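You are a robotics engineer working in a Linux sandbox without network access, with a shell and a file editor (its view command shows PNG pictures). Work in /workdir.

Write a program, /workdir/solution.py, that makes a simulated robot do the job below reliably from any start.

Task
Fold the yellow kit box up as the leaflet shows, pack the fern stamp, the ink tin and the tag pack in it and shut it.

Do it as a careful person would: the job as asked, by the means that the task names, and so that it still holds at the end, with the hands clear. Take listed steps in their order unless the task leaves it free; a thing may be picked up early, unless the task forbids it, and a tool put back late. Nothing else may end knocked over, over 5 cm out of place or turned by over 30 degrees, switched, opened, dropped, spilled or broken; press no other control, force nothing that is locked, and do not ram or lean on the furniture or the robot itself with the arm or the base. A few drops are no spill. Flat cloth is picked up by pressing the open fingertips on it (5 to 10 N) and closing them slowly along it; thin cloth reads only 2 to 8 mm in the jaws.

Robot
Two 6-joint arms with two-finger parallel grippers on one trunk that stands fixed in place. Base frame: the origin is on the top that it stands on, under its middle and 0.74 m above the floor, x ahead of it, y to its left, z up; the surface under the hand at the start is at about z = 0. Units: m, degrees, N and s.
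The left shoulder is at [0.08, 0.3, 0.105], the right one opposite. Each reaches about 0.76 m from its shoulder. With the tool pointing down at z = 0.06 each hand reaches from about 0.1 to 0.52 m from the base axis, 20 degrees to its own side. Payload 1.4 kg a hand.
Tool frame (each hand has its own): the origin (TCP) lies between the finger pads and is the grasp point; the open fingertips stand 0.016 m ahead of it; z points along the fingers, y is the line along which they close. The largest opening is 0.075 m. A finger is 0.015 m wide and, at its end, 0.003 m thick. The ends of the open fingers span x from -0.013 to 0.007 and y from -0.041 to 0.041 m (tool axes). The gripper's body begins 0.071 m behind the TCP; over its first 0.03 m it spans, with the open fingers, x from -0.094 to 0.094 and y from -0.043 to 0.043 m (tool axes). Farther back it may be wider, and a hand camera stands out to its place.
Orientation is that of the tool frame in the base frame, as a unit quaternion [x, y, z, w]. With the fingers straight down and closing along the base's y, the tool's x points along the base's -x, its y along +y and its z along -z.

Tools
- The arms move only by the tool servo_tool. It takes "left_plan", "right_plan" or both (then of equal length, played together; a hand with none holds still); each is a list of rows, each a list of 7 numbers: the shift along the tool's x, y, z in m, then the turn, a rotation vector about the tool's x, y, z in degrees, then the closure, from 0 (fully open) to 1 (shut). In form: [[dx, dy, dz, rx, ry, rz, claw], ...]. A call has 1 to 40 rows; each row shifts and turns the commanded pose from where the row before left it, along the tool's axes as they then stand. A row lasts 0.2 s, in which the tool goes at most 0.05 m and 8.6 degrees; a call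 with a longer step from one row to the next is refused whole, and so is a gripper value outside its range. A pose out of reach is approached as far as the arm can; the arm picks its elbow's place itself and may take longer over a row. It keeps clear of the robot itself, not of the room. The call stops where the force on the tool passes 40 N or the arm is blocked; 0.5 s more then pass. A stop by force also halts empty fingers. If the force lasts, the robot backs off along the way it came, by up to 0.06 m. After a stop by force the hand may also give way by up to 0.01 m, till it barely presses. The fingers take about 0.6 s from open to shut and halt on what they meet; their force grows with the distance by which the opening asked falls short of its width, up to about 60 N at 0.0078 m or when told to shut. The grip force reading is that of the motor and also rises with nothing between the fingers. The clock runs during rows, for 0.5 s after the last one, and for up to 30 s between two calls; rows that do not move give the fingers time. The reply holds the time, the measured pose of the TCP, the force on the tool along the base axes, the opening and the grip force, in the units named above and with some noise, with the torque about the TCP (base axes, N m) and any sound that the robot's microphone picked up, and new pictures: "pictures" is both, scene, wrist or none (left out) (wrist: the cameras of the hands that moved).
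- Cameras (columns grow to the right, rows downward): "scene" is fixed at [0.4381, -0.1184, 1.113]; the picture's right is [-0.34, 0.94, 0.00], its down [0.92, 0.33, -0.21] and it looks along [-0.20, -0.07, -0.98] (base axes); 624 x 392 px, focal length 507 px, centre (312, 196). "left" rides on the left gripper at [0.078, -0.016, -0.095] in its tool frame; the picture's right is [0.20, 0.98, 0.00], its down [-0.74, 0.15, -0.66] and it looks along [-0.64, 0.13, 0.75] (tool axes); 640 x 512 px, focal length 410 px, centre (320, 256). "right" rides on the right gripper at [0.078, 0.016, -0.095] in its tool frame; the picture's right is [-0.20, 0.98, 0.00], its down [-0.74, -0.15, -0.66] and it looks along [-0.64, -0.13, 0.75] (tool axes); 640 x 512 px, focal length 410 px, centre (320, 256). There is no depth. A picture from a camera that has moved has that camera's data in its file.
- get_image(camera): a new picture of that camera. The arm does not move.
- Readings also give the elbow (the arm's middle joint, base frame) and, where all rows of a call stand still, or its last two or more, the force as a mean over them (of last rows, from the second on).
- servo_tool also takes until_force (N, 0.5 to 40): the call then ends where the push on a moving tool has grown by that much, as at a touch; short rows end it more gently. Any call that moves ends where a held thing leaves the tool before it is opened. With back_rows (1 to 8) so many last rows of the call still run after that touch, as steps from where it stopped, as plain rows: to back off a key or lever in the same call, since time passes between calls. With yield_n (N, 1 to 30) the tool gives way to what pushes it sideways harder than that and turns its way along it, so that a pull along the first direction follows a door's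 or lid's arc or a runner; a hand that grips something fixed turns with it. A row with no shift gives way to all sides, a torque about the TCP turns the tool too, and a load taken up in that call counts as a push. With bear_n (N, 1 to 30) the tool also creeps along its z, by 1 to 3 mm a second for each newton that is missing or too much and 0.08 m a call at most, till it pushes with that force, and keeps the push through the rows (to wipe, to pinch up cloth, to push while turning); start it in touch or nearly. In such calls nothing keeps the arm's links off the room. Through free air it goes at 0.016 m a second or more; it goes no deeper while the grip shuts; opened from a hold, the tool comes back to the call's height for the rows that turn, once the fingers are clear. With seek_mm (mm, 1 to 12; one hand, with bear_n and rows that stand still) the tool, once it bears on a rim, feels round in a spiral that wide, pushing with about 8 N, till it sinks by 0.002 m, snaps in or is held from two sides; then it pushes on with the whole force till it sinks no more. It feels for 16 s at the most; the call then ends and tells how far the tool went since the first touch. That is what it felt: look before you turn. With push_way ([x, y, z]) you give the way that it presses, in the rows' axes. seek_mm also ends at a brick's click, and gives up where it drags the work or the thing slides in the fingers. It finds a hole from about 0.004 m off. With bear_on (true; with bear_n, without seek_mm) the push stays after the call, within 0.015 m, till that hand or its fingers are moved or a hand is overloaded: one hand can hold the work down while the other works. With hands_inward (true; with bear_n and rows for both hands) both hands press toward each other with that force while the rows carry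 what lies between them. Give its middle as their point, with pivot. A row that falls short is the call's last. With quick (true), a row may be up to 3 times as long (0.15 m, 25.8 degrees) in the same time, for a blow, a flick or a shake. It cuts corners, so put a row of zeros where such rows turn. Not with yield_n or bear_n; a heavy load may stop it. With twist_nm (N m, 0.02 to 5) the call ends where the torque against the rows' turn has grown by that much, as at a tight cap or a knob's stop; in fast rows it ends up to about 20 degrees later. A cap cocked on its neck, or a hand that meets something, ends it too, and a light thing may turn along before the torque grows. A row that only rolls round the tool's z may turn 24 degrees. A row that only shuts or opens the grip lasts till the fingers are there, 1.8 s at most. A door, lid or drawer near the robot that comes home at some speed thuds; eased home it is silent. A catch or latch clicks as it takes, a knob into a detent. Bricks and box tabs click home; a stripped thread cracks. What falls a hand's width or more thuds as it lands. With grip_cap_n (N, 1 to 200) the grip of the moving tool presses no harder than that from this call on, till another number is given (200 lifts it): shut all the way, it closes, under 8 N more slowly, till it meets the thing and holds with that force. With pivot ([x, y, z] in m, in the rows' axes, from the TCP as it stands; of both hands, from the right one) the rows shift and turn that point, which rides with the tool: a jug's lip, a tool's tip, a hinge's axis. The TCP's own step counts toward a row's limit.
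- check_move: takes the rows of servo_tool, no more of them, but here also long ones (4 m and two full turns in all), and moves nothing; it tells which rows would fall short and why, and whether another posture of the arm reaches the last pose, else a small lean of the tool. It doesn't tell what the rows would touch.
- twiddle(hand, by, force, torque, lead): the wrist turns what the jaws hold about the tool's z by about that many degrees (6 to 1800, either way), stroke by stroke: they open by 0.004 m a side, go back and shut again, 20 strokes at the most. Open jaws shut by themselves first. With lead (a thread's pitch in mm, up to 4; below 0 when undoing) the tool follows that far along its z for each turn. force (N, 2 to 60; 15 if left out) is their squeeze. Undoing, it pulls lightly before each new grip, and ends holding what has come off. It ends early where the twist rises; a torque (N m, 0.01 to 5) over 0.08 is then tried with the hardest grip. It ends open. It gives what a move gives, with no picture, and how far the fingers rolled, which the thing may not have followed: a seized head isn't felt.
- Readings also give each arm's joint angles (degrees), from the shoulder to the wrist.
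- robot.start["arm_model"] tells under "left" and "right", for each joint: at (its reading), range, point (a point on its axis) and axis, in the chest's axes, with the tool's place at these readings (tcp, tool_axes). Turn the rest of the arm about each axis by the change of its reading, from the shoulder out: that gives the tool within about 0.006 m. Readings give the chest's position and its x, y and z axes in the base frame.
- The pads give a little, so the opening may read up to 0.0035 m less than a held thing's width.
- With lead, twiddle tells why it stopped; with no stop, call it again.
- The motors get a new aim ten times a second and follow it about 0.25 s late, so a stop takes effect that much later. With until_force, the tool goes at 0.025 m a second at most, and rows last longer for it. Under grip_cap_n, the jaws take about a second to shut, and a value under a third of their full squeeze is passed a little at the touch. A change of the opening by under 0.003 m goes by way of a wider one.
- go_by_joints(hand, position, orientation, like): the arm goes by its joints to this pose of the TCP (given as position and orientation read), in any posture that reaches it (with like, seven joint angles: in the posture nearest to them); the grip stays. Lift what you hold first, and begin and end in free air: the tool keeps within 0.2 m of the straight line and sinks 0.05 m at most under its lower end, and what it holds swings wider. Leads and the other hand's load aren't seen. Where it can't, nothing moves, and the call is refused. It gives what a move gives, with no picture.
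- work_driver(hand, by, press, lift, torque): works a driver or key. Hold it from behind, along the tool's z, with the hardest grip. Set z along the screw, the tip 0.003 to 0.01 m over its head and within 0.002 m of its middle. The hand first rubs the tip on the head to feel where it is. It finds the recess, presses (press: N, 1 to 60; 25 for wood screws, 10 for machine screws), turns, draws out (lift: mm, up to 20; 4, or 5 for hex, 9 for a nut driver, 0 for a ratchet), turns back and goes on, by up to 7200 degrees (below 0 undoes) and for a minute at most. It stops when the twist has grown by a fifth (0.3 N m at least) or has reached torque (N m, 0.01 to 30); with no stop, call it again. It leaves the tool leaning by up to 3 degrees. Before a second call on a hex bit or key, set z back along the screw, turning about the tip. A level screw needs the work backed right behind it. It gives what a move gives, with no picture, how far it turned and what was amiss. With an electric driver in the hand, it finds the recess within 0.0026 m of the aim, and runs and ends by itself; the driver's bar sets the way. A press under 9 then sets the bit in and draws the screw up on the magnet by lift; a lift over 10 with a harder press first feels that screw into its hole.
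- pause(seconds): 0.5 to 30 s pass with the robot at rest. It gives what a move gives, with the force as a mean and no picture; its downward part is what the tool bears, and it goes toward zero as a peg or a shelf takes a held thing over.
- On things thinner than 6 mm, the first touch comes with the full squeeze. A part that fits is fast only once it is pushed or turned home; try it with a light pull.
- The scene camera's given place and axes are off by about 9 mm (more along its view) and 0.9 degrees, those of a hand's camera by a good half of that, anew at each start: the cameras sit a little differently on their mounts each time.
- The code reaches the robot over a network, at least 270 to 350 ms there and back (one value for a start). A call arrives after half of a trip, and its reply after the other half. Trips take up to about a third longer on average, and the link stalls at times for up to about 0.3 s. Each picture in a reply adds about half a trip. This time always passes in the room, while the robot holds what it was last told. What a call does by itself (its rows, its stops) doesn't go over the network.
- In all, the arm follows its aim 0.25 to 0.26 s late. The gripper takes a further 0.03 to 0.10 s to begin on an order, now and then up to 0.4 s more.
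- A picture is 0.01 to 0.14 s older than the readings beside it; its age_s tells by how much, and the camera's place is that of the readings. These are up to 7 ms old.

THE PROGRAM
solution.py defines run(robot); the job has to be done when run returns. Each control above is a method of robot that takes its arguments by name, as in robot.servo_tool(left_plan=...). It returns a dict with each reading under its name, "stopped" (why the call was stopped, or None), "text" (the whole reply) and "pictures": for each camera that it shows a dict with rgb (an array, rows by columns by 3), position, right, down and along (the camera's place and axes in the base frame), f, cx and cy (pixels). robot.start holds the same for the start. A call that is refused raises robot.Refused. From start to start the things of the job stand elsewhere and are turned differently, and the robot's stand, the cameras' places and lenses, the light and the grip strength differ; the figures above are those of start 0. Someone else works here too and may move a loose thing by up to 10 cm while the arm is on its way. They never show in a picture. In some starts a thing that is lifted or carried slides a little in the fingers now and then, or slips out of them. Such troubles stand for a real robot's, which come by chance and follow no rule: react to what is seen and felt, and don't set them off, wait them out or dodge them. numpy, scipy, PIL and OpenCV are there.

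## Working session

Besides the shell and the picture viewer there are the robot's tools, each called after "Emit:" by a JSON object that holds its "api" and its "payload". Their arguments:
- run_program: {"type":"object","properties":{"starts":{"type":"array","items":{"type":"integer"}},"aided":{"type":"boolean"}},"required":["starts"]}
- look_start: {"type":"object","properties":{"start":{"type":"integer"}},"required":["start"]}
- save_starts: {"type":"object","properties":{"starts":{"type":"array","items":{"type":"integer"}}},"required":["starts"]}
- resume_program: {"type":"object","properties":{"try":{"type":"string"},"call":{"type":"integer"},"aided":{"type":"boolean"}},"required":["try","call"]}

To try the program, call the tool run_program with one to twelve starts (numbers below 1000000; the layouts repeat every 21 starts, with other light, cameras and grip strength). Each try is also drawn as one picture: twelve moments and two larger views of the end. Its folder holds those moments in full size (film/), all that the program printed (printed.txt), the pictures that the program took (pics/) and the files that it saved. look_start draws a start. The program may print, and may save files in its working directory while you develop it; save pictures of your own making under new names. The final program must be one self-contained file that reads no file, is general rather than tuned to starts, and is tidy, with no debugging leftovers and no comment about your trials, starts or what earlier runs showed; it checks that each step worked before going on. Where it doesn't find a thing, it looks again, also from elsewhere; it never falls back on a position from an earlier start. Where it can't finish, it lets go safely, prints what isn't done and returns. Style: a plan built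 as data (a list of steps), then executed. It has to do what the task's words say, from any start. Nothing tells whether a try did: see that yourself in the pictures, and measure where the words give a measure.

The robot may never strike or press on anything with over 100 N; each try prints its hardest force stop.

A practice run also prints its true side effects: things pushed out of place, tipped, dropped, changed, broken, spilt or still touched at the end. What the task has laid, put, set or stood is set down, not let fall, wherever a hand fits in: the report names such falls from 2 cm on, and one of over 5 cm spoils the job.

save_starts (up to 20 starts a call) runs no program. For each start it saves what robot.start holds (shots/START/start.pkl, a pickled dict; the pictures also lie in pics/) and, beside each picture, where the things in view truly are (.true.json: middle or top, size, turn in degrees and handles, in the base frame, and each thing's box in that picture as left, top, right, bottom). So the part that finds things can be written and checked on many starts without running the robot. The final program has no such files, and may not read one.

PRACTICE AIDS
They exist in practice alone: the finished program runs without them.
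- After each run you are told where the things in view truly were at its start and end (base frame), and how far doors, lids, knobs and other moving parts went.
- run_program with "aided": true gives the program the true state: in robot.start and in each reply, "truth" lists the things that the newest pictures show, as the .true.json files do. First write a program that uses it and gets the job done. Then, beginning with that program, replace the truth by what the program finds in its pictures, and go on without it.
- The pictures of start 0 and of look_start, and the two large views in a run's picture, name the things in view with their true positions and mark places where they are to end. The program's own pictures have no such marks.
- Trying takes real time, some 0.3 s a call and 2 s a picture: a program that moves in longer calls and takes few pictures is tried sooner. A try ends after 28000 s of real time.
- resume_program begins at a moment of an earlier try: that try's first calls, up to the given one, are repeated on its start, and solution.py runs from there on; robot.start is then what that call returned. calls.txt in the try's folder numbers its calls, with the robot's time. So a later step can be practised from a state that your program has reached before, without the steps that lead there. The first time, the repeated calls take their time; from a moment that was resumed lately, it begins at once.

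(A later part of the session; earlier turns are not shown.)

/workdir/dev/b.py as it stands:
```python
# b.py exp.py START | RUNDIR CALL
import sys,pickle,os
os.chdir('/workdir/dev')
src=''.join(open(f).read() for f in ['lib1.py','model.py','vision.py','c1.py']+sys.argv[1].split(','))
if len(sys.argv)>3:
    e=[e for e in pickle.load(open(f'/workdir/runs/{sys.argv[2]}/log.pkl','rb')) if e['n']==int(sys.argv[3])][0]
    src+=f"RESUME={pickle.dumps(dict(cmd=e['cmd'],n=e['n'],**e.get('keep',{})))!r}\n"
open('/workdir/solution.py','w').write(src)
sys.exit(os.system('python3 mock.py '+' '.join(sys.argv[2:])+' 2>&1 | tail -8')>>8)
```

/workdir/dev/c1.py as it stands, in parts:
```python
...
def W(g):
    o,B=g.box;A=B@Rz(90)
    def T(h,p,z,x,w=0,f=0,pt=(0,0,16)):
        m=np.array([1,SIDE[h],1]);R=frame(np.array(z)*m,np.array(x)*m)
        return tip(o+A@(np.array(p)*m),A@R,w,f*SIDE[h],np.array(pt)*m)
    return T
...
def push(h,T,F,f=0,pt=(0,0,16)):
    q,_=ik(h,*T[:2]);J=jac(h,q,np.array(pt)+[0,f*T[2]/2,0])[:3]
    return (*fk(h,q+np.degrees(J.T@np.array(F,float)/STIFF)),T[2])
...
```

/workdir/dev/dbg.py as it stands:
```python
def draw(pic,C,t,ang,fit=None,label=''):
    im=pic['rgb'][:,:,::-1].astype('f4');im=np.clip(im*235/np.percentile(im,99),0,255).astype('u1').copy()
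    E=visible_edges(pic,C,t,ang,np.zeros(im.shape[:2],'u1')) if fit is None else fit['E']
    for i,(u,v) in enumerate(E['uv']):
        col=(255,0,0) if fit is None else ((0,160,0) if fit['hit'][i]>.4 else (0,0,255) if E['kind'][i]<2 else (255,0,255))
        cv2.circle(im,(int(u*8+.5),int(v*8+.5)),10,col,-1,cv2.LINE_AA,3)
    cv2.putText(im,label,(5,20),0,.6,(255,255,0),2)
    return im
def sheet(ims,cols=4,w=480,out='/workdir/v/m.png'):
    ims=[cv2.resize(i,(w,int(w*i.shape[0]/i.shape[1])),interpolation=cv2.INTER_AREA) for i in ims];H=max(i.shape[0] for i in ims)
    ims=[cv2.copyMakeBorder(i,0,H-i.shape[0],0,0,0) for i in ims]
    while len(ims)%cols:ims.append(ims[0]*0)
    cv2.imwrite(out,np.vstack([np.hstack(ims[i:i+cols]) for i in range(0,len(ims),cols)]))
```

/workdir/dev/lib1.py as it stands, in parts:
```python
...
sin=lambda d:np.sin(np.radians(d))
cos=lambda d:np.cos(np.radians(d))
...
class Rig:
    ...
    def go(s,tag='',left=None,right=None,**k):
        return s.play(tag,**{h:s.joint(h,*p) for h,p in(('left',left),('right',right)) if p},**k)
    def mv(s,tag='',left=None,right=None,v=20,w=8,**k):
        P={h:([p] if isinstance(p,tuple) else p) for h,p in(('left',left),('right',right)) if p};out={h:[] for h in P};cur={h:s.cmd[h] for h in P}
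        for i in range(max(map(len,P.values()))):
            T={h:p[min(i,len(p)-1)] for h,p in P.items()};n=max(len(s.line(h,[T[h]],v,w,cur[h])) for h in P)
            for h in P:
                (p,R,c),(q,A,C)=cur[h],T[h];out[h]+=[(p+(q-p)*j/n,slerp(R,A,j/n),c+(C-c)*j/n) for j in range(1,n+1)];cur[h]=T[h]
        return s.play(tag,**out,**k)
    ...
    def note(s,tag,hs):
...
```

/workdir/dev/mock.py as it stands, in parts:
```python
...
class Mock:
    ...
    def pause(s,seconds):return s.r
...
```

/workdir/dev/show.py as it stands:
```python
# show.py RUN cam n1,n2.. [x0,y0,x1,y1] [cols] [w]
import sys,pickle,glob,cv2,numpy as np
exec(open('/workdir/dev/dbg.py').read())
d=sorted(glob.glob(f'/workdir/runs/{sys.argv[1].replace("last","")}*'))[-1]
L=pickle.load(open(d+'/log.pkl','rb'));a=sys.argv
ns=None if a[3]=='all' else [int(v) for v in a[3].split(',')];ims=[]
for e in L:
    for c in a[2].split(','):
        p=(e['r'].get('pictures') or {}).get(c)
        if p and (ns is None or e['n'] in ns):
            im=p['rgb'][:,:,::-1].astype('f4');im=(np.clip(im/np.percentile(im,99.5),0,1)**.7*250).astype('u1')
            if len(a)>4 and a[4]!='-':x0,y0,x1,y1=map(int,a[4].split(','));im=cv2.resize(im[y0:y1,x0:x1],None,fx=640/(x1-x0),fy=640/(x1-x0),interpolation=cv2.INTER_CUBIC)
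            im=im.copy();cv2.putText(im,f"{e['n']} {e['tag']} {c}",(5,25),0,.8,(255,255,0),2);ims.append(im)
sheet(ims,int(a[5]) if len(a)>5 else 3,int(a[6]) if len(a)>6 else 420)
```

Emit:
{"api": "resume_program", "payload": {"try": "020_start6", "call": 63, "aided": true}}

```text
start 6: the program ran to its end; ended at 211 s after 42 calls; force stops 0; side effects: tee yellow was pushed out of place; picture: runs/021_start6/film.png
truly, at the start (base frame, m): yellow kit box middle [0.281, -0.19, 0.002], turned 10.0 degrees; fern stamp middle [0.337, -0.471, 0.015], turned 87.0 degrees; yellow kit box inside top [0.28, -0.188, 0.003], turned 10.0 degrees; ink tin middle [0.249, -0.465, 0.015], turned 87.0 degrees; tag pack middle [0.161, -0.46, 0.015], turned 87.0 degrees; folded teal t-shirt middle [0.075, -0.675, 0.031], turned 91.0 degrees; orange t-shirt middle [0.325, -0.644, 0.032], its own corners (two of the hem, then the upper outer ends) [[0.293, -0.622, 0.001], [0.293, -0.642, 0.003], [0.341, -0.734, 0.001], [0.261, -0.582, 0.006]], the middle of its top edge [0.436, -0.61, 0.004], 21% lying open; folded teal t-shirt middle [0.065, -0.679, 0.01], turned 89.0 degrees; yellow t-shirt middle [0.3, 0.184, 0.032], its own corners (two of the hem, then the upper outer ends) [[0.332, 0.162, 0.001], [0.332, 0.182, 0.003], [0.284, 0.274, 0.001], [0.364, 0.122, 0.006]], the middle of its top edge [0.189, 0.15, 0.004], 21% lying open; goods board middle [0.249, -0.465, 0.003], turned 87.0 degrees; baren knob middle [0.205, -0.83, 0.017], turned -90.0 degrees; yellow kit box lid flap middle [0.23, 0.093, 0.003], turned to 0.0 degrees (shut 90.0, open 0.0); yellow kit box right lid wing middle [0.344, 0.024, 0.002], turned to -0.0 degrees (shut 90.0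, open 0.0); baren cover middle [0.175, -0.935, 0.011], turned 90.0 degrees; yellow kit box inner wall middle [0.308, -0.342, 0.002], turned to 0.0 degrees (shut 90.0, open 0.0); yellow kit box left front ear middle [0.19, -0.31, 0.002], turned to -0.0 degrees (shut 90.0, open 0.0)
truly, at the end (base frame, m): yellow kit box middle [0.198, -0.011, 0.002], turned -52.0 degrees; fern stamp middle [0.337, -0.471, 0.015], turned 87.0 degrees; yellow kit box inside top [0.2, -0.01, 0.003], turned -52.0 degrees; ink tin middle [0.249, -0.465, 0.015], turned 87.0 degrees; tag pack middle [0.161, -0.46, 0.015], turned 87.0 degrees; yellow kit box right side middle [0.258, -0.086, 0.024], turned to 68.2 degrees (shut 90.0, open 0.0); yellow kit box right back ear middle [0.336, -0.023, 0.024], turned to -0.1 degrees (shut 90.0, open 0.0); yellow kit box right front ear middle [0.177, -0.149, 0.024], turned to -0.0 degrees (shut 90.0, open 0.0); yellow kit box back wall middle [0.277, 0.052, 0.002], turned to -0.0 degrees (shut 90.0, open 0.0); yellow kit box front wall middle [0.119, -0.073, 0.002], turned to 0.1 degrees (shut 90.0, open 0.0); yellow kit box wall top middle [0.098, -0.09, 0.002], turned to 0.0 degrees (shut 90.0, open 0.0); yellow kit box left lid wing middle [0.292, 0.191, 0.002], turned to 0.1 degrees (shut 90.0, open 0.0); yellow kit box inner wall middle [0.077, -0.107, 0.002], turned to -0.0 degrees (shut 90.0, open 0.0); yellow t-shirt middle [0.412, 0.226, 0.016], its own corners (two of the hem, then the upper outer ends) [[0.424, 0.234, 0.001], [0.411, 0.25, 0.003], [0.302, 0.292, 0.001], [0.493, 0.147, -0.101]], the middle of its top edge [0.379, 0.183, 0.005], 25% lying open; yellow kit box left side middle [0.13, 0.076, 0.002], turned to 0.3 degrees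 (shut 90.0, open 0.0); yellow kit box right lid wing middle [0.417, 0.034, 0.002], turned to 0.3 degrees (shut 90.0, open 0.0)
truly, parts that move: yellow kit box lid flap turns from 90 (shut) to 0 (open) degrees: 0 at the start, 0 to 0 on the way, 0 at the end; yellow kit box right lid wing turns from 90 (shut) to 0 (open) degrees: -0 at the start, -0 to 0.3 on the way, 0.3 at the end; yellow kit box inner wall turns from 90 (shut) to 0 (open) degrees: 0 at the start, 0 to 0 on the way, -0 at the end; yellow kit box left front ear turns from 90 (shut) to 0 (open) degrees: -0 at the start, -0 to -0 on the way, -0 at the end; yellow kit box right side turns from 90 (shut) to 0 (open) degrees: 7.3 at the start, 7.3 to 133.7 on the way, 68.2 at the end; yellow kit box right front ear turns from 90 (shut) to 0 (open) degrees: 0 at the start, 0 to 0 on the way, -0 at the end; yellow kit box right back ear turns from 90 (shut) to 0 (open) degrees: 0.2 at the start, -0.1 to 0.2 on the way, -0.1 at the end; yellow kit box front wall turns from 90 (shut) to 0 (open) degrees: 0.1 at the start, 0 to 0.4 on the way, 0.1 at the end
```

```bash
/workdir/o; cd /workdir/dev;python3 show.py last right all - 6 220
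```

```text
runs/021_start6
:: box=267,-69,2,y-46,t0 RS=13.5
#64 over t=132 | r 340,-144,52 e1,0,3 r0,0,0 F0.2,0.8,0.6 w75 g0   ::
#65 press t=135 | r 337,-144,1 e4,-1,31 r1,-1,0 F0.8,-0.9,17.2 w75 g0   ::
#66 close t=137 | r 335,-141,1 e4,-1,31 r1,-1,0 F1.9,-0.5,16.5 w65 g10   :: box=268,-69,2,y-46,t0 RS=14.0
#67 rock10 t=139 | r 336,-142,7 e6,-1,29 r0,-2,1 F0.5,0.8,15.1 w55 g4   :: box=266,-67,2,y-46,t0 RS=24.6
#68 rock20 t=141 | r 335,-140,11 e14,-10,30 r-2,-3,1 F1.9,-1.3,14.6 w51 g4   :: box=266,-66,2,y-46,t0 RS=35.0
#69 rock30 t=143 | r 332,-137,13 e17,-16,32 r-4,-4,1 F1.2,-2.1,13.9 w44 g5   :: box=263,-61,2,y-47,t0 RS=36.7
#70 rock40 t=144 | r 330,-135,17 e19,-22,38 r-7,-5,2 F1.9,-2.9,12.0 w44 g6   :: RS=47.0
#71 rock45 t=145 | r 329,-134,18 e18,-24,40 r-8,-5,3 F3.5,-3.8,11.1 w44 g5   :: RS=52.1
#72 rock35 t=147 | r 331,-136,16 e18,-20,37 r-7,-6,2 F1.6,0.2,14.8 w44 g6   :: box=262,-61,2,y-47,t0 RS=43.8
#73 rock25 t=148 | r 333,-138,13 e18,-16,33 r-5,-6,1 F1.2,0.3,16.0 w44 g6   :: RS=34.2
#74 rock15 t=150 | r 335,-139,9 e15,-11,32 r-3,-5,0 F0.8,-0.5,17.9 w44 g6   :: RS=24.3
#75 rock5 t=151 | r 336,-141,5 e10,-6,32 r-1,-4,0 F2.1,0.3,18.5 w44 g5   :: RS=14.4
#76 rock0 t=152 | r 336,-141,3 e12,-8,32 r-1,-4,-1 F1.3,-1.2,17.2 w44 g5   :: box=262,-61,2,y-47,t1 RS=8.5
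#77 rock10 t=154 | r 335,-140,7 e13,-8,31 r-1,-4,0 F1.6,-0.7,17.1 w44 g6   :: box=262,-61,2,y-47,t0 RS=17.7
#78 rock20 t=155 | r 334,-138,10 e17,-13,32 r-3,-4,1 F2.0,-1.2,16.0 w44 g5   :: RS=27.2
#79 rock30 t=157 | r 332,-137,14 e18,-18,35 r-5,-5,2 F2.2,-1.6,12.9 w44 g5   :: RS=37.0
#80 rock20 t=158 | r 334,-138,11 e17,-13,32 r-4,-5,1 F1.8,-0.5,15.4 w44 g5   :: RS=28.6
#81 rock10 t=159 | r 335,-140,7 e13,-8,31 r-3,-5,0 F0.7,0.1,18.3 w44 g5   :: RS=19.3
#82 rock0 t=161 | r 336,-140,3 e12,-7,33 r-1,-4,-1 F0.2,-2.1,16.9 w44 g5   :: box=262,-61,2,y-47,t1 RS=8.7
#83 open t=162 | r 337,-147,12 e-2,-3,-1 r-1,0,0 F-0.6,0.5,0.4 w75 g0   :: box=261,-60,2,y-47,t0 RS=17.5
#84 to t=164 | r 325,-129,11 e3,-4,4 r-1,-1,0 F-0.5,-0.2,0.8 w57 g0   :: box=258,-57,2,y-48,t0 RS=18.2
#85 shut t=165 | r 322,-126,9 e3,-4,1 r0,-1,0 F1.7,-0.4,0.9 w30 g0   :: box=247,-44,2,y-51,t0 RS=19.3
#86 shut t=166 | r 320,-121,15 e-1,2,17 r1,1,-2 F2.9,-1.8,10.8 w12 g29   :: box=237,-41,2,y-49,t0 RS=31.0
#87 bend0 t=168 | r 316,-116,26 e-3,6,29 r3,0,-1 F2.6,0.3,17.7 w11 g31   :: RS=53.4
#88 open t=170 | r 321,-126,9 e-1,-1,2 r0,0,0 F-2.0,0.0,-0.4 w40 g0   :: box=231,-34,2,y-50,t0 RS=19.0
#89 to t=172 | r 299,-106,8 e11,-3,1 r-1,-2,0 F3.3,-1.3,1.7 w40 g0   :: box=227,-29,2,y-51,t0 RS=20.0
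#90 shut t=174 | r 286,-94,22 e1,5,14 r2,1,-1 F0.2,1.2,9.1 w9 g26   :: box=210,-17,2,y-51,t0 RS=47.6
#91 shut t=176 | r 280,-87,27 e-7,13,29 r5,3,-2 F1.3,0.1,14.3 w2 g33   :: RS=64.8
#92 bend15 t=178 | r 272,-75,29 e-12,20,33 r7,2,-1 F-4.5,3.8,20.3 w2 g34   :: RS=97.1
#93 open t=180 | r 291,-103,13 e2,0,1 r0,0,0 F0.2,0.0,0.6 w40 g0   :: box=210,-24,2,y-50,t0 RS=47.8
#94 to t=182 | r 269,-91,12 e2,1,5 r0,0,0 F-0.7,0.9,1.0 w40 g0   ::
#95 shut t=183 | r 263,-86,14 e-2,3,6 r1,1,-1 F1.9,-0.6,5.1 w3 g11   :: box=205,-19,2,y-50,t0 RS=69.0
#96 shut t=184 | r 263,-86,13 e-3,5,15 r1,1,-1 F1.3,-0.4,7.2 w2 g34   :: RS=69.1
#97 bend30 t=187 | r 259,-80,12 e-4,4,17 r1,0,0 F-1.7,1.3,8.3 w2 g34   :: box=206,-19,2,y-50,t0 RS=117.3
#98 open t=189 | r 268,-93,16 e0,0,-2 r-1,0,0 F0.9,1.3,-0.1 w40 g0   :: box=203,-15,2,y-51,t0 RS=58.9
#99 to t=191 | r 262,-83,11 e3,1,4 r0,-1,0 F0.4,-0.5,0.3 w40 g0   ::
#100 shut t=193 | r 258,-80,11 e2,1,3 r1,0,0 F-1.0,0.2,0.7 w2 g55   :: box=200,-14,2,y-51,t0 RS=70.5
#101 shut t=194 | r 258,-79,10 e0,4,12 r1,0,0 F1.1,-0.8,6.1 w2 g34   :: RS=70.4
#102 bend45 t=198 | r 254,-76,8 e0,-1,17 r-1,0,1 F-3.2,-0.7,6.5 w2 g34   :: box=202,-15,2,y-51,t0 RS=133.7
#103 open t=200 | r 259,-85,21 e0,-1,-2 r-1,0,0 F0.3,1.4,-0.6 w40 g0   :: box=198,-11,2,y-52,t0 RS=69.3
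#104 up t=202 | r 253,-80,71 e0,-3,-3 r-1,0,0 F-0.2,-0.6,-0.2 w40 g0   :: RS=68.2
#105 wait t=211 | r 253,-79,72 e0,-2,-2 r-1,0,0 F-0.1,-0.2,-0.7 w40 g0   ::
```

View /workdir/v/m.png

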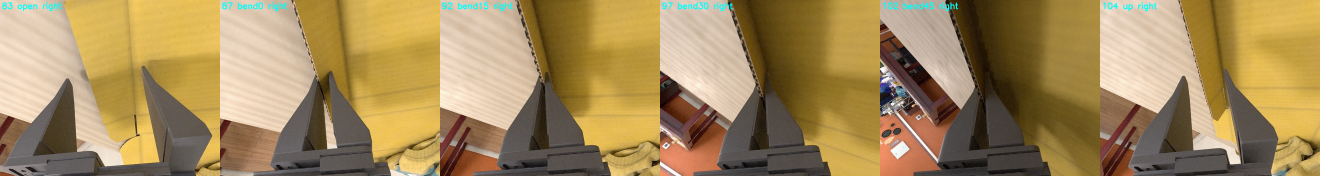

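```bash
cd /workdir/dev; cat > e6.py <<'EOF'
def main(g):
    h='right'
    T=W(g)
    L=lambda z,F:push('left',T('left',[0,100,z],[0,-.15,-1],-Y,75),[0,0,-F])
    def P(a,r=36,off=5):
        return T(h,[0,86.8+r*cos(a)+off*sin(a),1.6+r*sin(a)-off*cos(a)],[0,-.35,-1],-X)
    g.mv('up',right=T(h,[0,90,80],[0,0,-1],-X,40))
    g.go('over',left=L(40,0),right=T(h,[0,130,80],[0,-.35,-1],-X))
    g.mv('hold',left=L(3,20),right=P(40),v=10)
    for a in(70,90,110,130):g.mv(f'a{a}',right=P(a),v=4)
    g.robot.pause(seconds=30);g.n+=1
    g.mv('back',right=[P(a) for a in(110,90,70,50)],v=8)
    g.mv('in',right=[P(a) for a in(70,90,110,130)],v=8)
    for a in(145,160,175,190):g.mv(f'a{a}',right=P(a),v=4)
    g.mv('back',right=[P(a) for a in(160,135,110,90,70,50)],v=8,pictures='wrist')
    g.mv('wait',right=[P(50)]*40)
EOF
python3 b.py e6.py 021_start6 105
```

```text
    ~~~~^^^^^^^^^^^^^^^^^^^^^^^^^^^^^^^^^^^^^^^^^^^^^^^^^^^^^^^^^^
  File "/workdir/solution.py", line 76, in go
    return s.play(tag,**{h:s.joint(h,*p) for h,p in(('left',left),('right',right)) if p},**k)
                           ~~~~~~~^^^^^^
  File "/workdir/solution.py", line 70, in joint
    if m<0: raise RuntimeError(f'{h} out of reach {q1} {m}')
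            ^^^^^^^^^^^^^^^^^^^^^^^^^^^^^^^^^^^^^^^^^^^^^^^^
RuntimeError: left out of reach [  79.4  -20.8  139.4   53.8   93.9 -152.8] -34.8426571945667
```

```bash
cd /workdir/dev; sed -i "s/\[0,-.15,-1\],-Y,75/[0,-.3,-1],Y,75/; s/\[0,100,z\]/[0,115,z]/" e6.py; python3 b.py e6.py 021_start6 105
```

```text
mock ok 15 245.9
```

Emit:
{"api": "resume_program", "payload": {"try": "021_start6", "call": 105, "aided": true}}

```text
start 6: the program ran to its end; ended at 277 s after 16 calls; force stops 0; side effects: tee yellow was pushed out of place; kit box left side is still touched; picture: runs/022_start6/film.png
truly, at the start (base frame, m): yellow kit box middle [0.281, -0.19, 0.002], turned 10.0 degrees; fern stamp middle [0.337, -0.471, 0.015], turned 87.0 degrees; yellow kit box inside top [0.28, -0.188, 0.003], turned 10.0 degrees; ink tin middle [0.249, -0.465, 0.015], turned 87.0 degrees; tag pack middle [0.161, -0.46, 0.015], turned 87.0 degrees; folded teal t-shirt middle [0.075, -0.675, 0.031], turned 91.0 degrees; orange t-shirt middle [0.325, -0.644, 0.032], its own corners (two of the hem, then the upper outer ends) [[0.293, -0.622, 0.001], [0.293, -0.642, 0.003], [0.341, -0.734, 0.001], [0.261, -0.582, 0.006]], the middle of its top edge [0.436, -0.61, 0.004], 21% lying open; folded teal t-shirt middle [0.065, -0.679, 0.01], turned 89.0 degrees; yellow t-shirt middle [0.3, 0.184, 0.032], its own corners (two of the hem, then the upper outer ends) [[0.332, 0.162, 0.001], [0.332, 0.182, 0.003], [0.284, 0.274, 0.001], [0.364, 0.122, 0.006]], the middle of its top edge [0.189, 0.15, 0.004], 21% lying open; goods board middle [0.249, -0.465, 0.003], turned 87.0 degrees; baren knob middle [0.205, -0.83, 0.017], turned -90.0 degrees; yellow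 kit box lid flap middle [0.23, 0.093, 0.003], turned to 0.0 degrees (shut 90.0, open 0.0); yellow kit box right lid wing middle [0.344, 0.024, 0.002], turned to -0.0 degrees (shut 90.0, open 0.0); baren cover middle [0.175, -0.935, 0.011], turned 90.0 degrees; yellow kit box inner wall middle [0.308, -0.342, 0.002], turned to 0.0 degrees (shut 90.0, open 0.0); yellow kit box left front ear middle [0.19, -0.31, 0.002], turned to -0.0 degrees (shut 90.0, open 0.0)
truly, at the end (base frame, m): yellow kit box middle [0.198, -0.011, 0.002], turned -51.0 degrees; fern stamp middle [0.337, -0.471, 0.015], turned 87.0 degrees; yellow kit box inside top [0.199, -0.01, 0.003], turned -51.0 degrees; ink tin middle [0.249, -0.465, 0.015], turned 87.0 degrees; tag pack middle [0.161, -0.46, 0.015], turned 87.0 degrees; yellow kit box right side middle [0.254, -0.082, 0.025], turned to 79.9 degrees (shut 90.0, open 0.0); yellow kit box left side middle [0.129, 0.075, 0.001], turned to -0.2 degrees (shut 90.0, open 0.0); yellow kit box left back ear middle [0.207, 0.138, 0.002], turned to 0.7 degrees (shut 90.0, open 0.0); yellow kit box right back ear middle [0.333, -0.02, 0.025], turned to -0.8 degrees (shut 90.0, open 0.0); yellow kit box left front ear middle [0.049, 0.011, 0.002], turned to 0.5 degrees (shut 90.0, open 0.0); yellow kit box back wall middle [0.277, 0.052, 0.002], turned to -0.0 degrees (shut 90.0, open 0.0); yellow kit box front wall middle [0.119, -0.074, 0.002], turned to 0.0 degrees (shut 90.0, open 0.0); yellow kit box wall top middle [0.098, -0.091, 0.002], turned to 0.0 degrees (shut 90.0, open 0.0); yellow kit box left lid wing middle [0.291, 0.191, 0.002], turned to 0.1 degrees (shut 90.0, open 0.0); yellow kit box inner wall middle [0.076, -0.108, 0.002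], turned to -0.0 degrees (shut 90.0, open 0.0); yellow kit box right lid wing middle [0.416, 0.035, 0.002], turned to 0.3 degrees (shut 90.0, open 0.0)
truly, parts that move: yellow kit box lid flap turns from 90 (shut) to 0 (open) degrees: 0 at the start, 0 to 0 on the way, 0 at the end; yellow kit box right lid wing turns from 90 (shut) to 0 (open) degrees: -0 at the start, -0 to 0.3 on the way, 0.3 at the end; yellow kit box inner wall turns from 90 (shut) to 0 (open) degrees: 0 at the start, 0 to 0 on the way, -0 at the end; yellow kit box left front ear turns from 90 (shut) to 0 (open) degrees: -0 at the start, -0 to 0.5 on the way, 0.5 at the end; yellow kit box right side turns from 90 (shut) to 0 (open) degrees: 13.5 at the start, 8.5 to 140.9 on the way, 79.9 at the end; yellow kit box right front ear turns from 90 (shut) to 0 (open) degrees: 0 at the start, -8.2 to 0 on the way, -0.8 at the end; yellow kit box right back ear turns from 90 (shut) to 0 (open) degrees: 0.2 at the start, -8.3 to 0.2 on the way, -0.8 at the end; yellow kit box front wall turns from 90 (shut) to 0 (open) degrees: 0.2 at the start, 0 to 0.3 on the way, 0 at the end
```

```bash
/workdir/o
```

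```text
runs/022_start6
:: box=198,-11,2,y-52,t0 RS=68.2
#106 up t=212 | r 255,-84,80 e1,-2,0 r-1,0,0 F1.5,0.2,-0.7 w40 g0   ::
#107 over t=214 | l 130,78,40 e3,-2,0 r0,0,0 F0.9,-1.6,0.8 w75 g0 | r 281,-115,84 e2,-1,4 r0,-1,0 F-0.9,-0.6,0.2 w0 g43   ::
#108 hold t=217 | l 120,101,5 e5,-15,25 r-4,-1,0 F1.7,3.1,24.7 w74 g0 | r 274,-106,26 e3,-2,6 r0,-1,0 F0.2,-0.6,0.7 w0 g43   ::
#109 a70 t=219 | r 262,-95,30 e0,-2,-3 r-1,0,0 F0.1,0.4,-0.7 w0 g42   ::
#110 a90 t=220 | r 255,-87,33 e1,-4,-5 r-1,1,0 F0.4,-1.1,-0.5 w0 g42   :: RS=77.1
#111 a110 t=222 | r 250,-80,33 e3,-6,-4 r-1,0,0 F0.5,-2.1,-0.5 w0 g42   :: RS=90.8
#112 a130 t=223 | r 244,-72,32 e4,-8,0 r-2,0,0 F2.5,-2.8,0.4 w0 g42   :: RS=108.1
#114 back t=257 | r 270,-101,29 e1,0,3 r-1,-1,0 F-0.8,0.7,0.3 w0 g42   :: box=198,-11,2,y-51,t0 RS=68.2
#115 in t=259 | r 242,-72,32 e3,-7,0 r-2,0,0 F2.2,-2.2,1.2 w0 g42   :: RS=110.4
#116 a145 t=260 | r 241,-66,28 e5,-7,2 r-1,-1,0 F2.0,-1.3,2.2 w0 g42   :: RS=122.9
#117 a160 t=262 | r 238,-62,24 e6,-7,6 r-1,-1,0 F2.5,-2.1,4.9 w0 g42   :: RS=135.1
#118 a175 t=263 | r 237,-61,23 e7,-9,13 r-1,-1,0 F1.6,-2.5,9.0 w0 g42   :: RBE=-3.6 RFE=-3.6 RS=138.0
#119 a190 t=265 | r 236,-60,21 e7,-9,21 r-1,-1,-1 F2.5,-3.2,12.3 w0 g42   :: RBE=-8.3 RFE=-8.2 RS=140.9
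#120 back t=268 | r 270,-101,30 e2,0,4 r-1,-1,0 F-0.1,0.0,0.8 w0 g43   :: RBE=0 RFE=0 RS=80.0
#121 wait t=277 | r 270,-101,30 e2,0,4 r-1,-1,0 F0.3,-0.6,0.6 w0 g42   :: RS=79.9
```

```bash
cd /workdir/dev; cat >> lib1.py <<'EOF'
def wait(g,t):
    g.r=g.robot.pause(seconds=t);g.n+=1;g.note(f'pause{t}',[])
EOF
cat > e6.py <<'EOF'
def main(g):
    h='right'
    T=W(g)
    def P(a,r=36,off=5):
        return T(h,[0,86.8+r*cos(a)+off*sin(a),1.6+r*sin(a)-off*cos(a)],[0,-.35,-1],-X)
    def cyc(top,t):
        g.mv('in',right=[P(a) for a in np.linspace(70,top,6)],v=12)
        if t:wait(g,t)
        g.mv('back',right=[P(a) for a in np.linspace(top,50,6)],v=12)
    cyc(165,0);cyc(165,0);cyc(165,20);cyc(190,5);cyc(190,20);cyc(215,5)
EOF
python3 b.py e6.py 022_start6 121
```

```text
mock ok 12 311.3
```

Emit:
{"api": "resume_program", "payload": {"try": "022_start6", "call": 121, "aided": true}}

```text
start 6: the program ran to its end; ended at 365 s after 16 calls; force stops 0; side effects: tee yellow was pushed out of place; kit box left side is still touched; picture: runs/023_start6/film.png
truly, at the start (base frame, m): yellow kit box middle [0.281, -0.19, 0.002], turned 10.0 degrees; fern stamp middle [0.337, -0.471, 0.015], turned 87.0 degrees; yellow kit box inside top [0.28, -0.188, 0.003], turned 10.0 degrees; ink tin middle [0.249, -0.465, 0.015], turned 87.0 degrees; tag pack middle [0.161, -0.46, 0.015], turned 87.0 degrees; folded teal t-shirt middle [0.075, -0.675, 0.031], turned 91.0 degrees; orange t-shirt middle [0.325, -0.644, 0.032], its own corners (two of the hem, then the upper outer ends) [[0.293, -0.622, 0.001], [0.293, -0.642, 0.003], [0.341, -0.734, 0.001], [0.261, -0.582, 0.006]], the middle of its top edge [0.436, -0.61, 0.004], 21% lying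 open; folded teal t-shirt middle [0.065, -0.679, 0.01], turned 89.0 degrees; yellow t-shirt middle [0.3, 0.184, 0.032], its own corners (two of the hem, then the upper outer ends) [[0.332, 0.162, 0.001], [0.332, 0.182, 0.003], [0.284, 0.274, 0.001], [0.364, 0.122, 0.006]], the middle of its top edge [0.189, 0.15, 0.004], 21% lying open; goods board middle [0.249, -0.465, 0.003], turned 87.0 degrees; baren knob middle [0.205, -0.83, 0.017], turned -90.0 degrees; yellow kit box lid flap middle [0.23, 0.093, 0.003], turned to 0.0 degrees (shut 90.0, open 0.0); yellow kit box right lid wing middle [0.344, 0.024, 0.002], turned to -0.0 degrees (shut 90.0, open 0.0); baren cover middle [0.175, -0.935, 0.011], turned 90.0 degrees; yellow kit box inner wall middle [0.308, -0.342, 0.002], turned to 0.0 degrees (shut 90.0, open 0.0); yellow kit box left front ear middle [0.19, -0.31, 0.002], turned to -0.0 degrees (shut 90.0, open 0.0)
truly, at the end (base frame, m): yellow kit box middle [0.197, -0.011, 0.002], turned -51.0 degrees; fern stamp middle [0.337, -0.471, 0.015], turned 87.0 degrees; yellow kit box inside top [0.198, -0.01, 0.003], turned -51.0 degrees; ink tin middle [0.249, -0.465, 0.015], turned 87.0 degrees; tag pack middle [0.161, -0.46, 0.015], turned 87.0 degrees; yellow kit box left side middle [0.128, 0.075, 0.001], turned to -0.2 degrees (shut 90.0, open 0.0); yellow kit box right side middle [0.251, -0.079, 0.026], turned to 89.9 degrees (shut 90.0, open 0.0); yellow kit box left back ear middle [0.206, 0.137, 0.002], turned to 0.8 degrees (shut 90.0, open 0.0); yellow kit box right back ear middle [0.334, -0.024, 0.026], turned to -18.9 degrees (shut 90.0, open 0.0); yellow kit box left front ear middle [0.048, 0.01, 0.002], turned to 0.6 degrees (shut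 90.0, open 0.0); yellow kit box back wall middle [0.276, 0.052, 0.002], turned to -0.0 degrees (shut 90.0, open 0.0); yellow kit box front wall middle [0.119, -0.075, 0.002], turned to 0.0 degrees (shut 90.0, open 0.0); yellow kit box wall top middle [0.097, -0.092, 0.002], turned to -0.0 degrees (shut 90.0, open 0.0); yellow kit box left lid wing middle [0.29, 0.192, 0.002], turned to 0.1 degrees (shut 90.0, open 0.0); yellow kit box inner wall middle [0.076, -0.109, 0.002], turned to -0.0 degrees (shut 90.0, open 0.0); yellow kit box right lid wing middle [0.415, 0.035, 0.002], turned to 0.3 degrees (shut 90.0, open 0.0)
truly, parts that move: yellow kit box lid flap turns from 90 (shut) to 0 (open) degrees: 0 at the start, 0 to 0 on the way, 0 at the end; yellow kit box right lid wing turns from 90 (shut) to 0 (open) degrees: -0 at the start, -0 to 0.3 on the way, 0.3 at the end; yellow kit box inner wall turns from 90 (shut) to 0 (open) degrees: 0 at the start, 0 to 0 on the way, -0 at the end; yellow kit box left front ear turns from 90 (shut) to 0 (open) degrees: -0 at the start, -0 to 0.6 on the way, 0.6 at the end; yellow kit box right side turns from 90 (shut) to 0 (open) degrees: 68.2 at the start, 68.2 to 151.4 on the way, 89.9 at the end; yellow kit box right back ear turns from 90 (shut) to 0 (open) degrees: -0.1 at the start, -39.5 to -0.1 on the way, -18.9 at the end; yellow kit box right front ear turns from 90 (shut) to 0 (open) degrees: -0 at the start, -39 to -0 on the way, -18.6 at the end; yellow kit box back wall turns from 90 (shut) to 0 (open) degrees: -0 at the start, -0.1 to -0 on the way, -0 at the end
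```

```bash
/workdir/o
```

```text
runs/023_start6
:: box=198,-11,2,y-51,t0 RS=79.9
#122 in t=279 | r 237,-60,24 e5,-8,9 r-1,-1,0 F4.6,-3.2,4.5 w0 g42   :: RBE=-1.9 RFE=-1.9 RS=136.7
#123 back t=282 | r 271,-100,28 e1,0,2 r-1,-1,0 F-0.9,0.7,0.7 w0 g42   :: RBE=0 RFE=0 RS=79.9
#124 in t=284 | r 238,-62,22 e7,-9,7 r-1,0,0 F2.2,-2.8,5.3 w0 g43   :: RBE=-1.9 RFE=-1.9 RS=136.5
#125 back t=288 | r 270,-101,29 e1,-1,3 r-1,-1,0 F-0.8,0.4,-0.2 w0 g43   :: RBE=0 RFE=0 RS=79.9
#126 in t=290 | r 236,-61,24 e4,-8,8 r-1,0,0 F3.2,-3.1,6.8 w0 g42   :: RBE=-2.8 RFE=-2.7 RS=137.6
#127 pause20 t=310   :: box=197,-11,2,y-51,t0 RBE=-6.9 RFE=-6.7 RS=139.4
#128 back t=314 | r 272,-101,28 e2,-1,2 r-1,-1,0 F0.0,-0.2,-0.7 w0 g43   :: RBE=0 RFE=0 RS=82.2
#129 in t=317 | r 236,-60,22 e6,-10,21 r-1,0,-1 F3.4,-5.1,14.8 w0 g42   :: RBE=-5.6 RFE=-5.5 RS=140.0
#130 pause5 t=323   :: RBE=-19.6 RFE=-19.3 RS=145.0
#131 back t=326 | r 271,-101,29 e1,-2,4 r-1,-1,0 F-0.8,0.5,-0.6 w0 g43   :: RBE=-6.6 RFE=-6.3 RS=85.9
#132 in t=329 | r 235,-60,20 e6,-10,20 r-1,-1,-1 F3.7,-3.4,15.1 w0 g42   :: RBE=-11.2 RFE=-10.9 RS=142.2
#133 pause20 t=350   :: RBE=-27.1 RFE=-26.6 RS=147.4
#134 back t=353 | r 271,-101,27 e1,-1,2 r-1,-1,0 F-0.8,0.3,1.0 w0 g41   :: RBE=-12.5 RFE=-12.2 RS=87.9
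#135 in t=356 | r 236,-58,18 e4,-5,33 r0,0,-1 F3.3,-4.6,20.8 w0 g42   :: RBE=-20.0 RFE=-19.9 RS=146.0
#136 pause5 t=362   :: RBE=-39.5 RFE=-39.0 RS=151.4
#137 back t=365 | r 271,-101,28 e1,-1,2 r-1,-1,0 F0.4,0.4,0.7 w0 g42   :: RBE=-18.9 RFE=-18.6 RS=89.9
```

```bash
cd /workdir; ls -l --time-style=full-iso runs/02[0-3]*/{solution.py,out.txt,film.png} | awk '{print $7,$9}'
```

```text
00:00:00.000000000 runs/020_start6/film.png
01:52:18.579884754 runs/020_start6/out.txt
01:49:03.764247059 runs/020_start6/solution.py
00:00:00.000000000 runs/021_start6/film.png
02:02:04.939906185 runs/021_start6/out.txt
01:53:13.341250633 runs/021_start6/solution.py
00:00:00.000000000 runs/022_start6/film.png
02:11:03.523891365 runs/022_start6/out.txt
02:04:13.268182788 runs/022_start6/solution.py
00:00:00.000000000 runs/023_start6/film.png
02:15:55.139936528 runs/023_start6/out.txt
02:12:15.992404255 runs/023_start6/solution.py
```

```bash
cd /workdir; ls -l --time-style=full-iso runs/009*/{solution.py,log.pkl} runs/01[0-9]*/{solution.py,log.pkl} | awk '{print $7,$9}' | cut -c1-8,19-; tail -1 runs/009_start6/calls.txt; nproc; which gcc g++ cc clang; python3 -c "import numba" 
```

```text
01:04:03 runs/009_start10/log.pkl
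01:01:28 runs/009_start10/solution.py
01:03:55 runs/009_start6/log.pkl
01:01:30 runs/009_start6/solution.py
01:10:35 runs/010_start6/log.pkl
01:08:39 runs/010_start6/solution.py
01:15:43 runs/011_start6/log.pkl
01:11:47 runs/011_start6/solution.py
01:21:45 runs/012_start6/log.pkl
01:16:58 runs/012_start6/solution.py
01:25:11 runs/013_start6/log.pkl
01:22:33 runs/013_start6/solution.py
01:28:46 runs/014_start20/log.pkl
01:26:44 runs/014_start20/solution.py
01:31:56 runs/015_start20/log.pkl
01:30:13 runs/015_start20/solution.py
01:34:52 runs/016_start20/log.pkl
01:33:10 runs/016_start20/solution.py
01:38:16 runs/017_start20/log.pkl
01:36:03 runs/017_start20/solution.py
01:41:36 runs/018_start6/log.pkl
01:39:24 runs/018_start6/solution.py
01:47:16 runs/019_start6/log.pkl
01:42:41 runs/019_start6/solution.py
33 108.4 s servo_tool
2which: no gcc in (/usr/local/sbin:/usr/local/bin:/usr/sbin:/usr/bin:/sbin:/bin)
which: no g++ in (/usr/local/sbin:/usr/local/bin:/usr/sbin:/usr/bin:/sbin:/bin)
which: no cc in (/usr/local/sbin:/usr/local/bin:/usr/sbin:/usr/bin:/sbin:/bin)
which: no clang in (/usr/local/sbin:/usr/local/bin:/usr/sbin:/usr/bin:/sbin:/bin)
Traceback (most recent call last):
  File "<string>", line 1, in <module>
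    import numba
ModuleNotFoundError: No module named 'numba'
```

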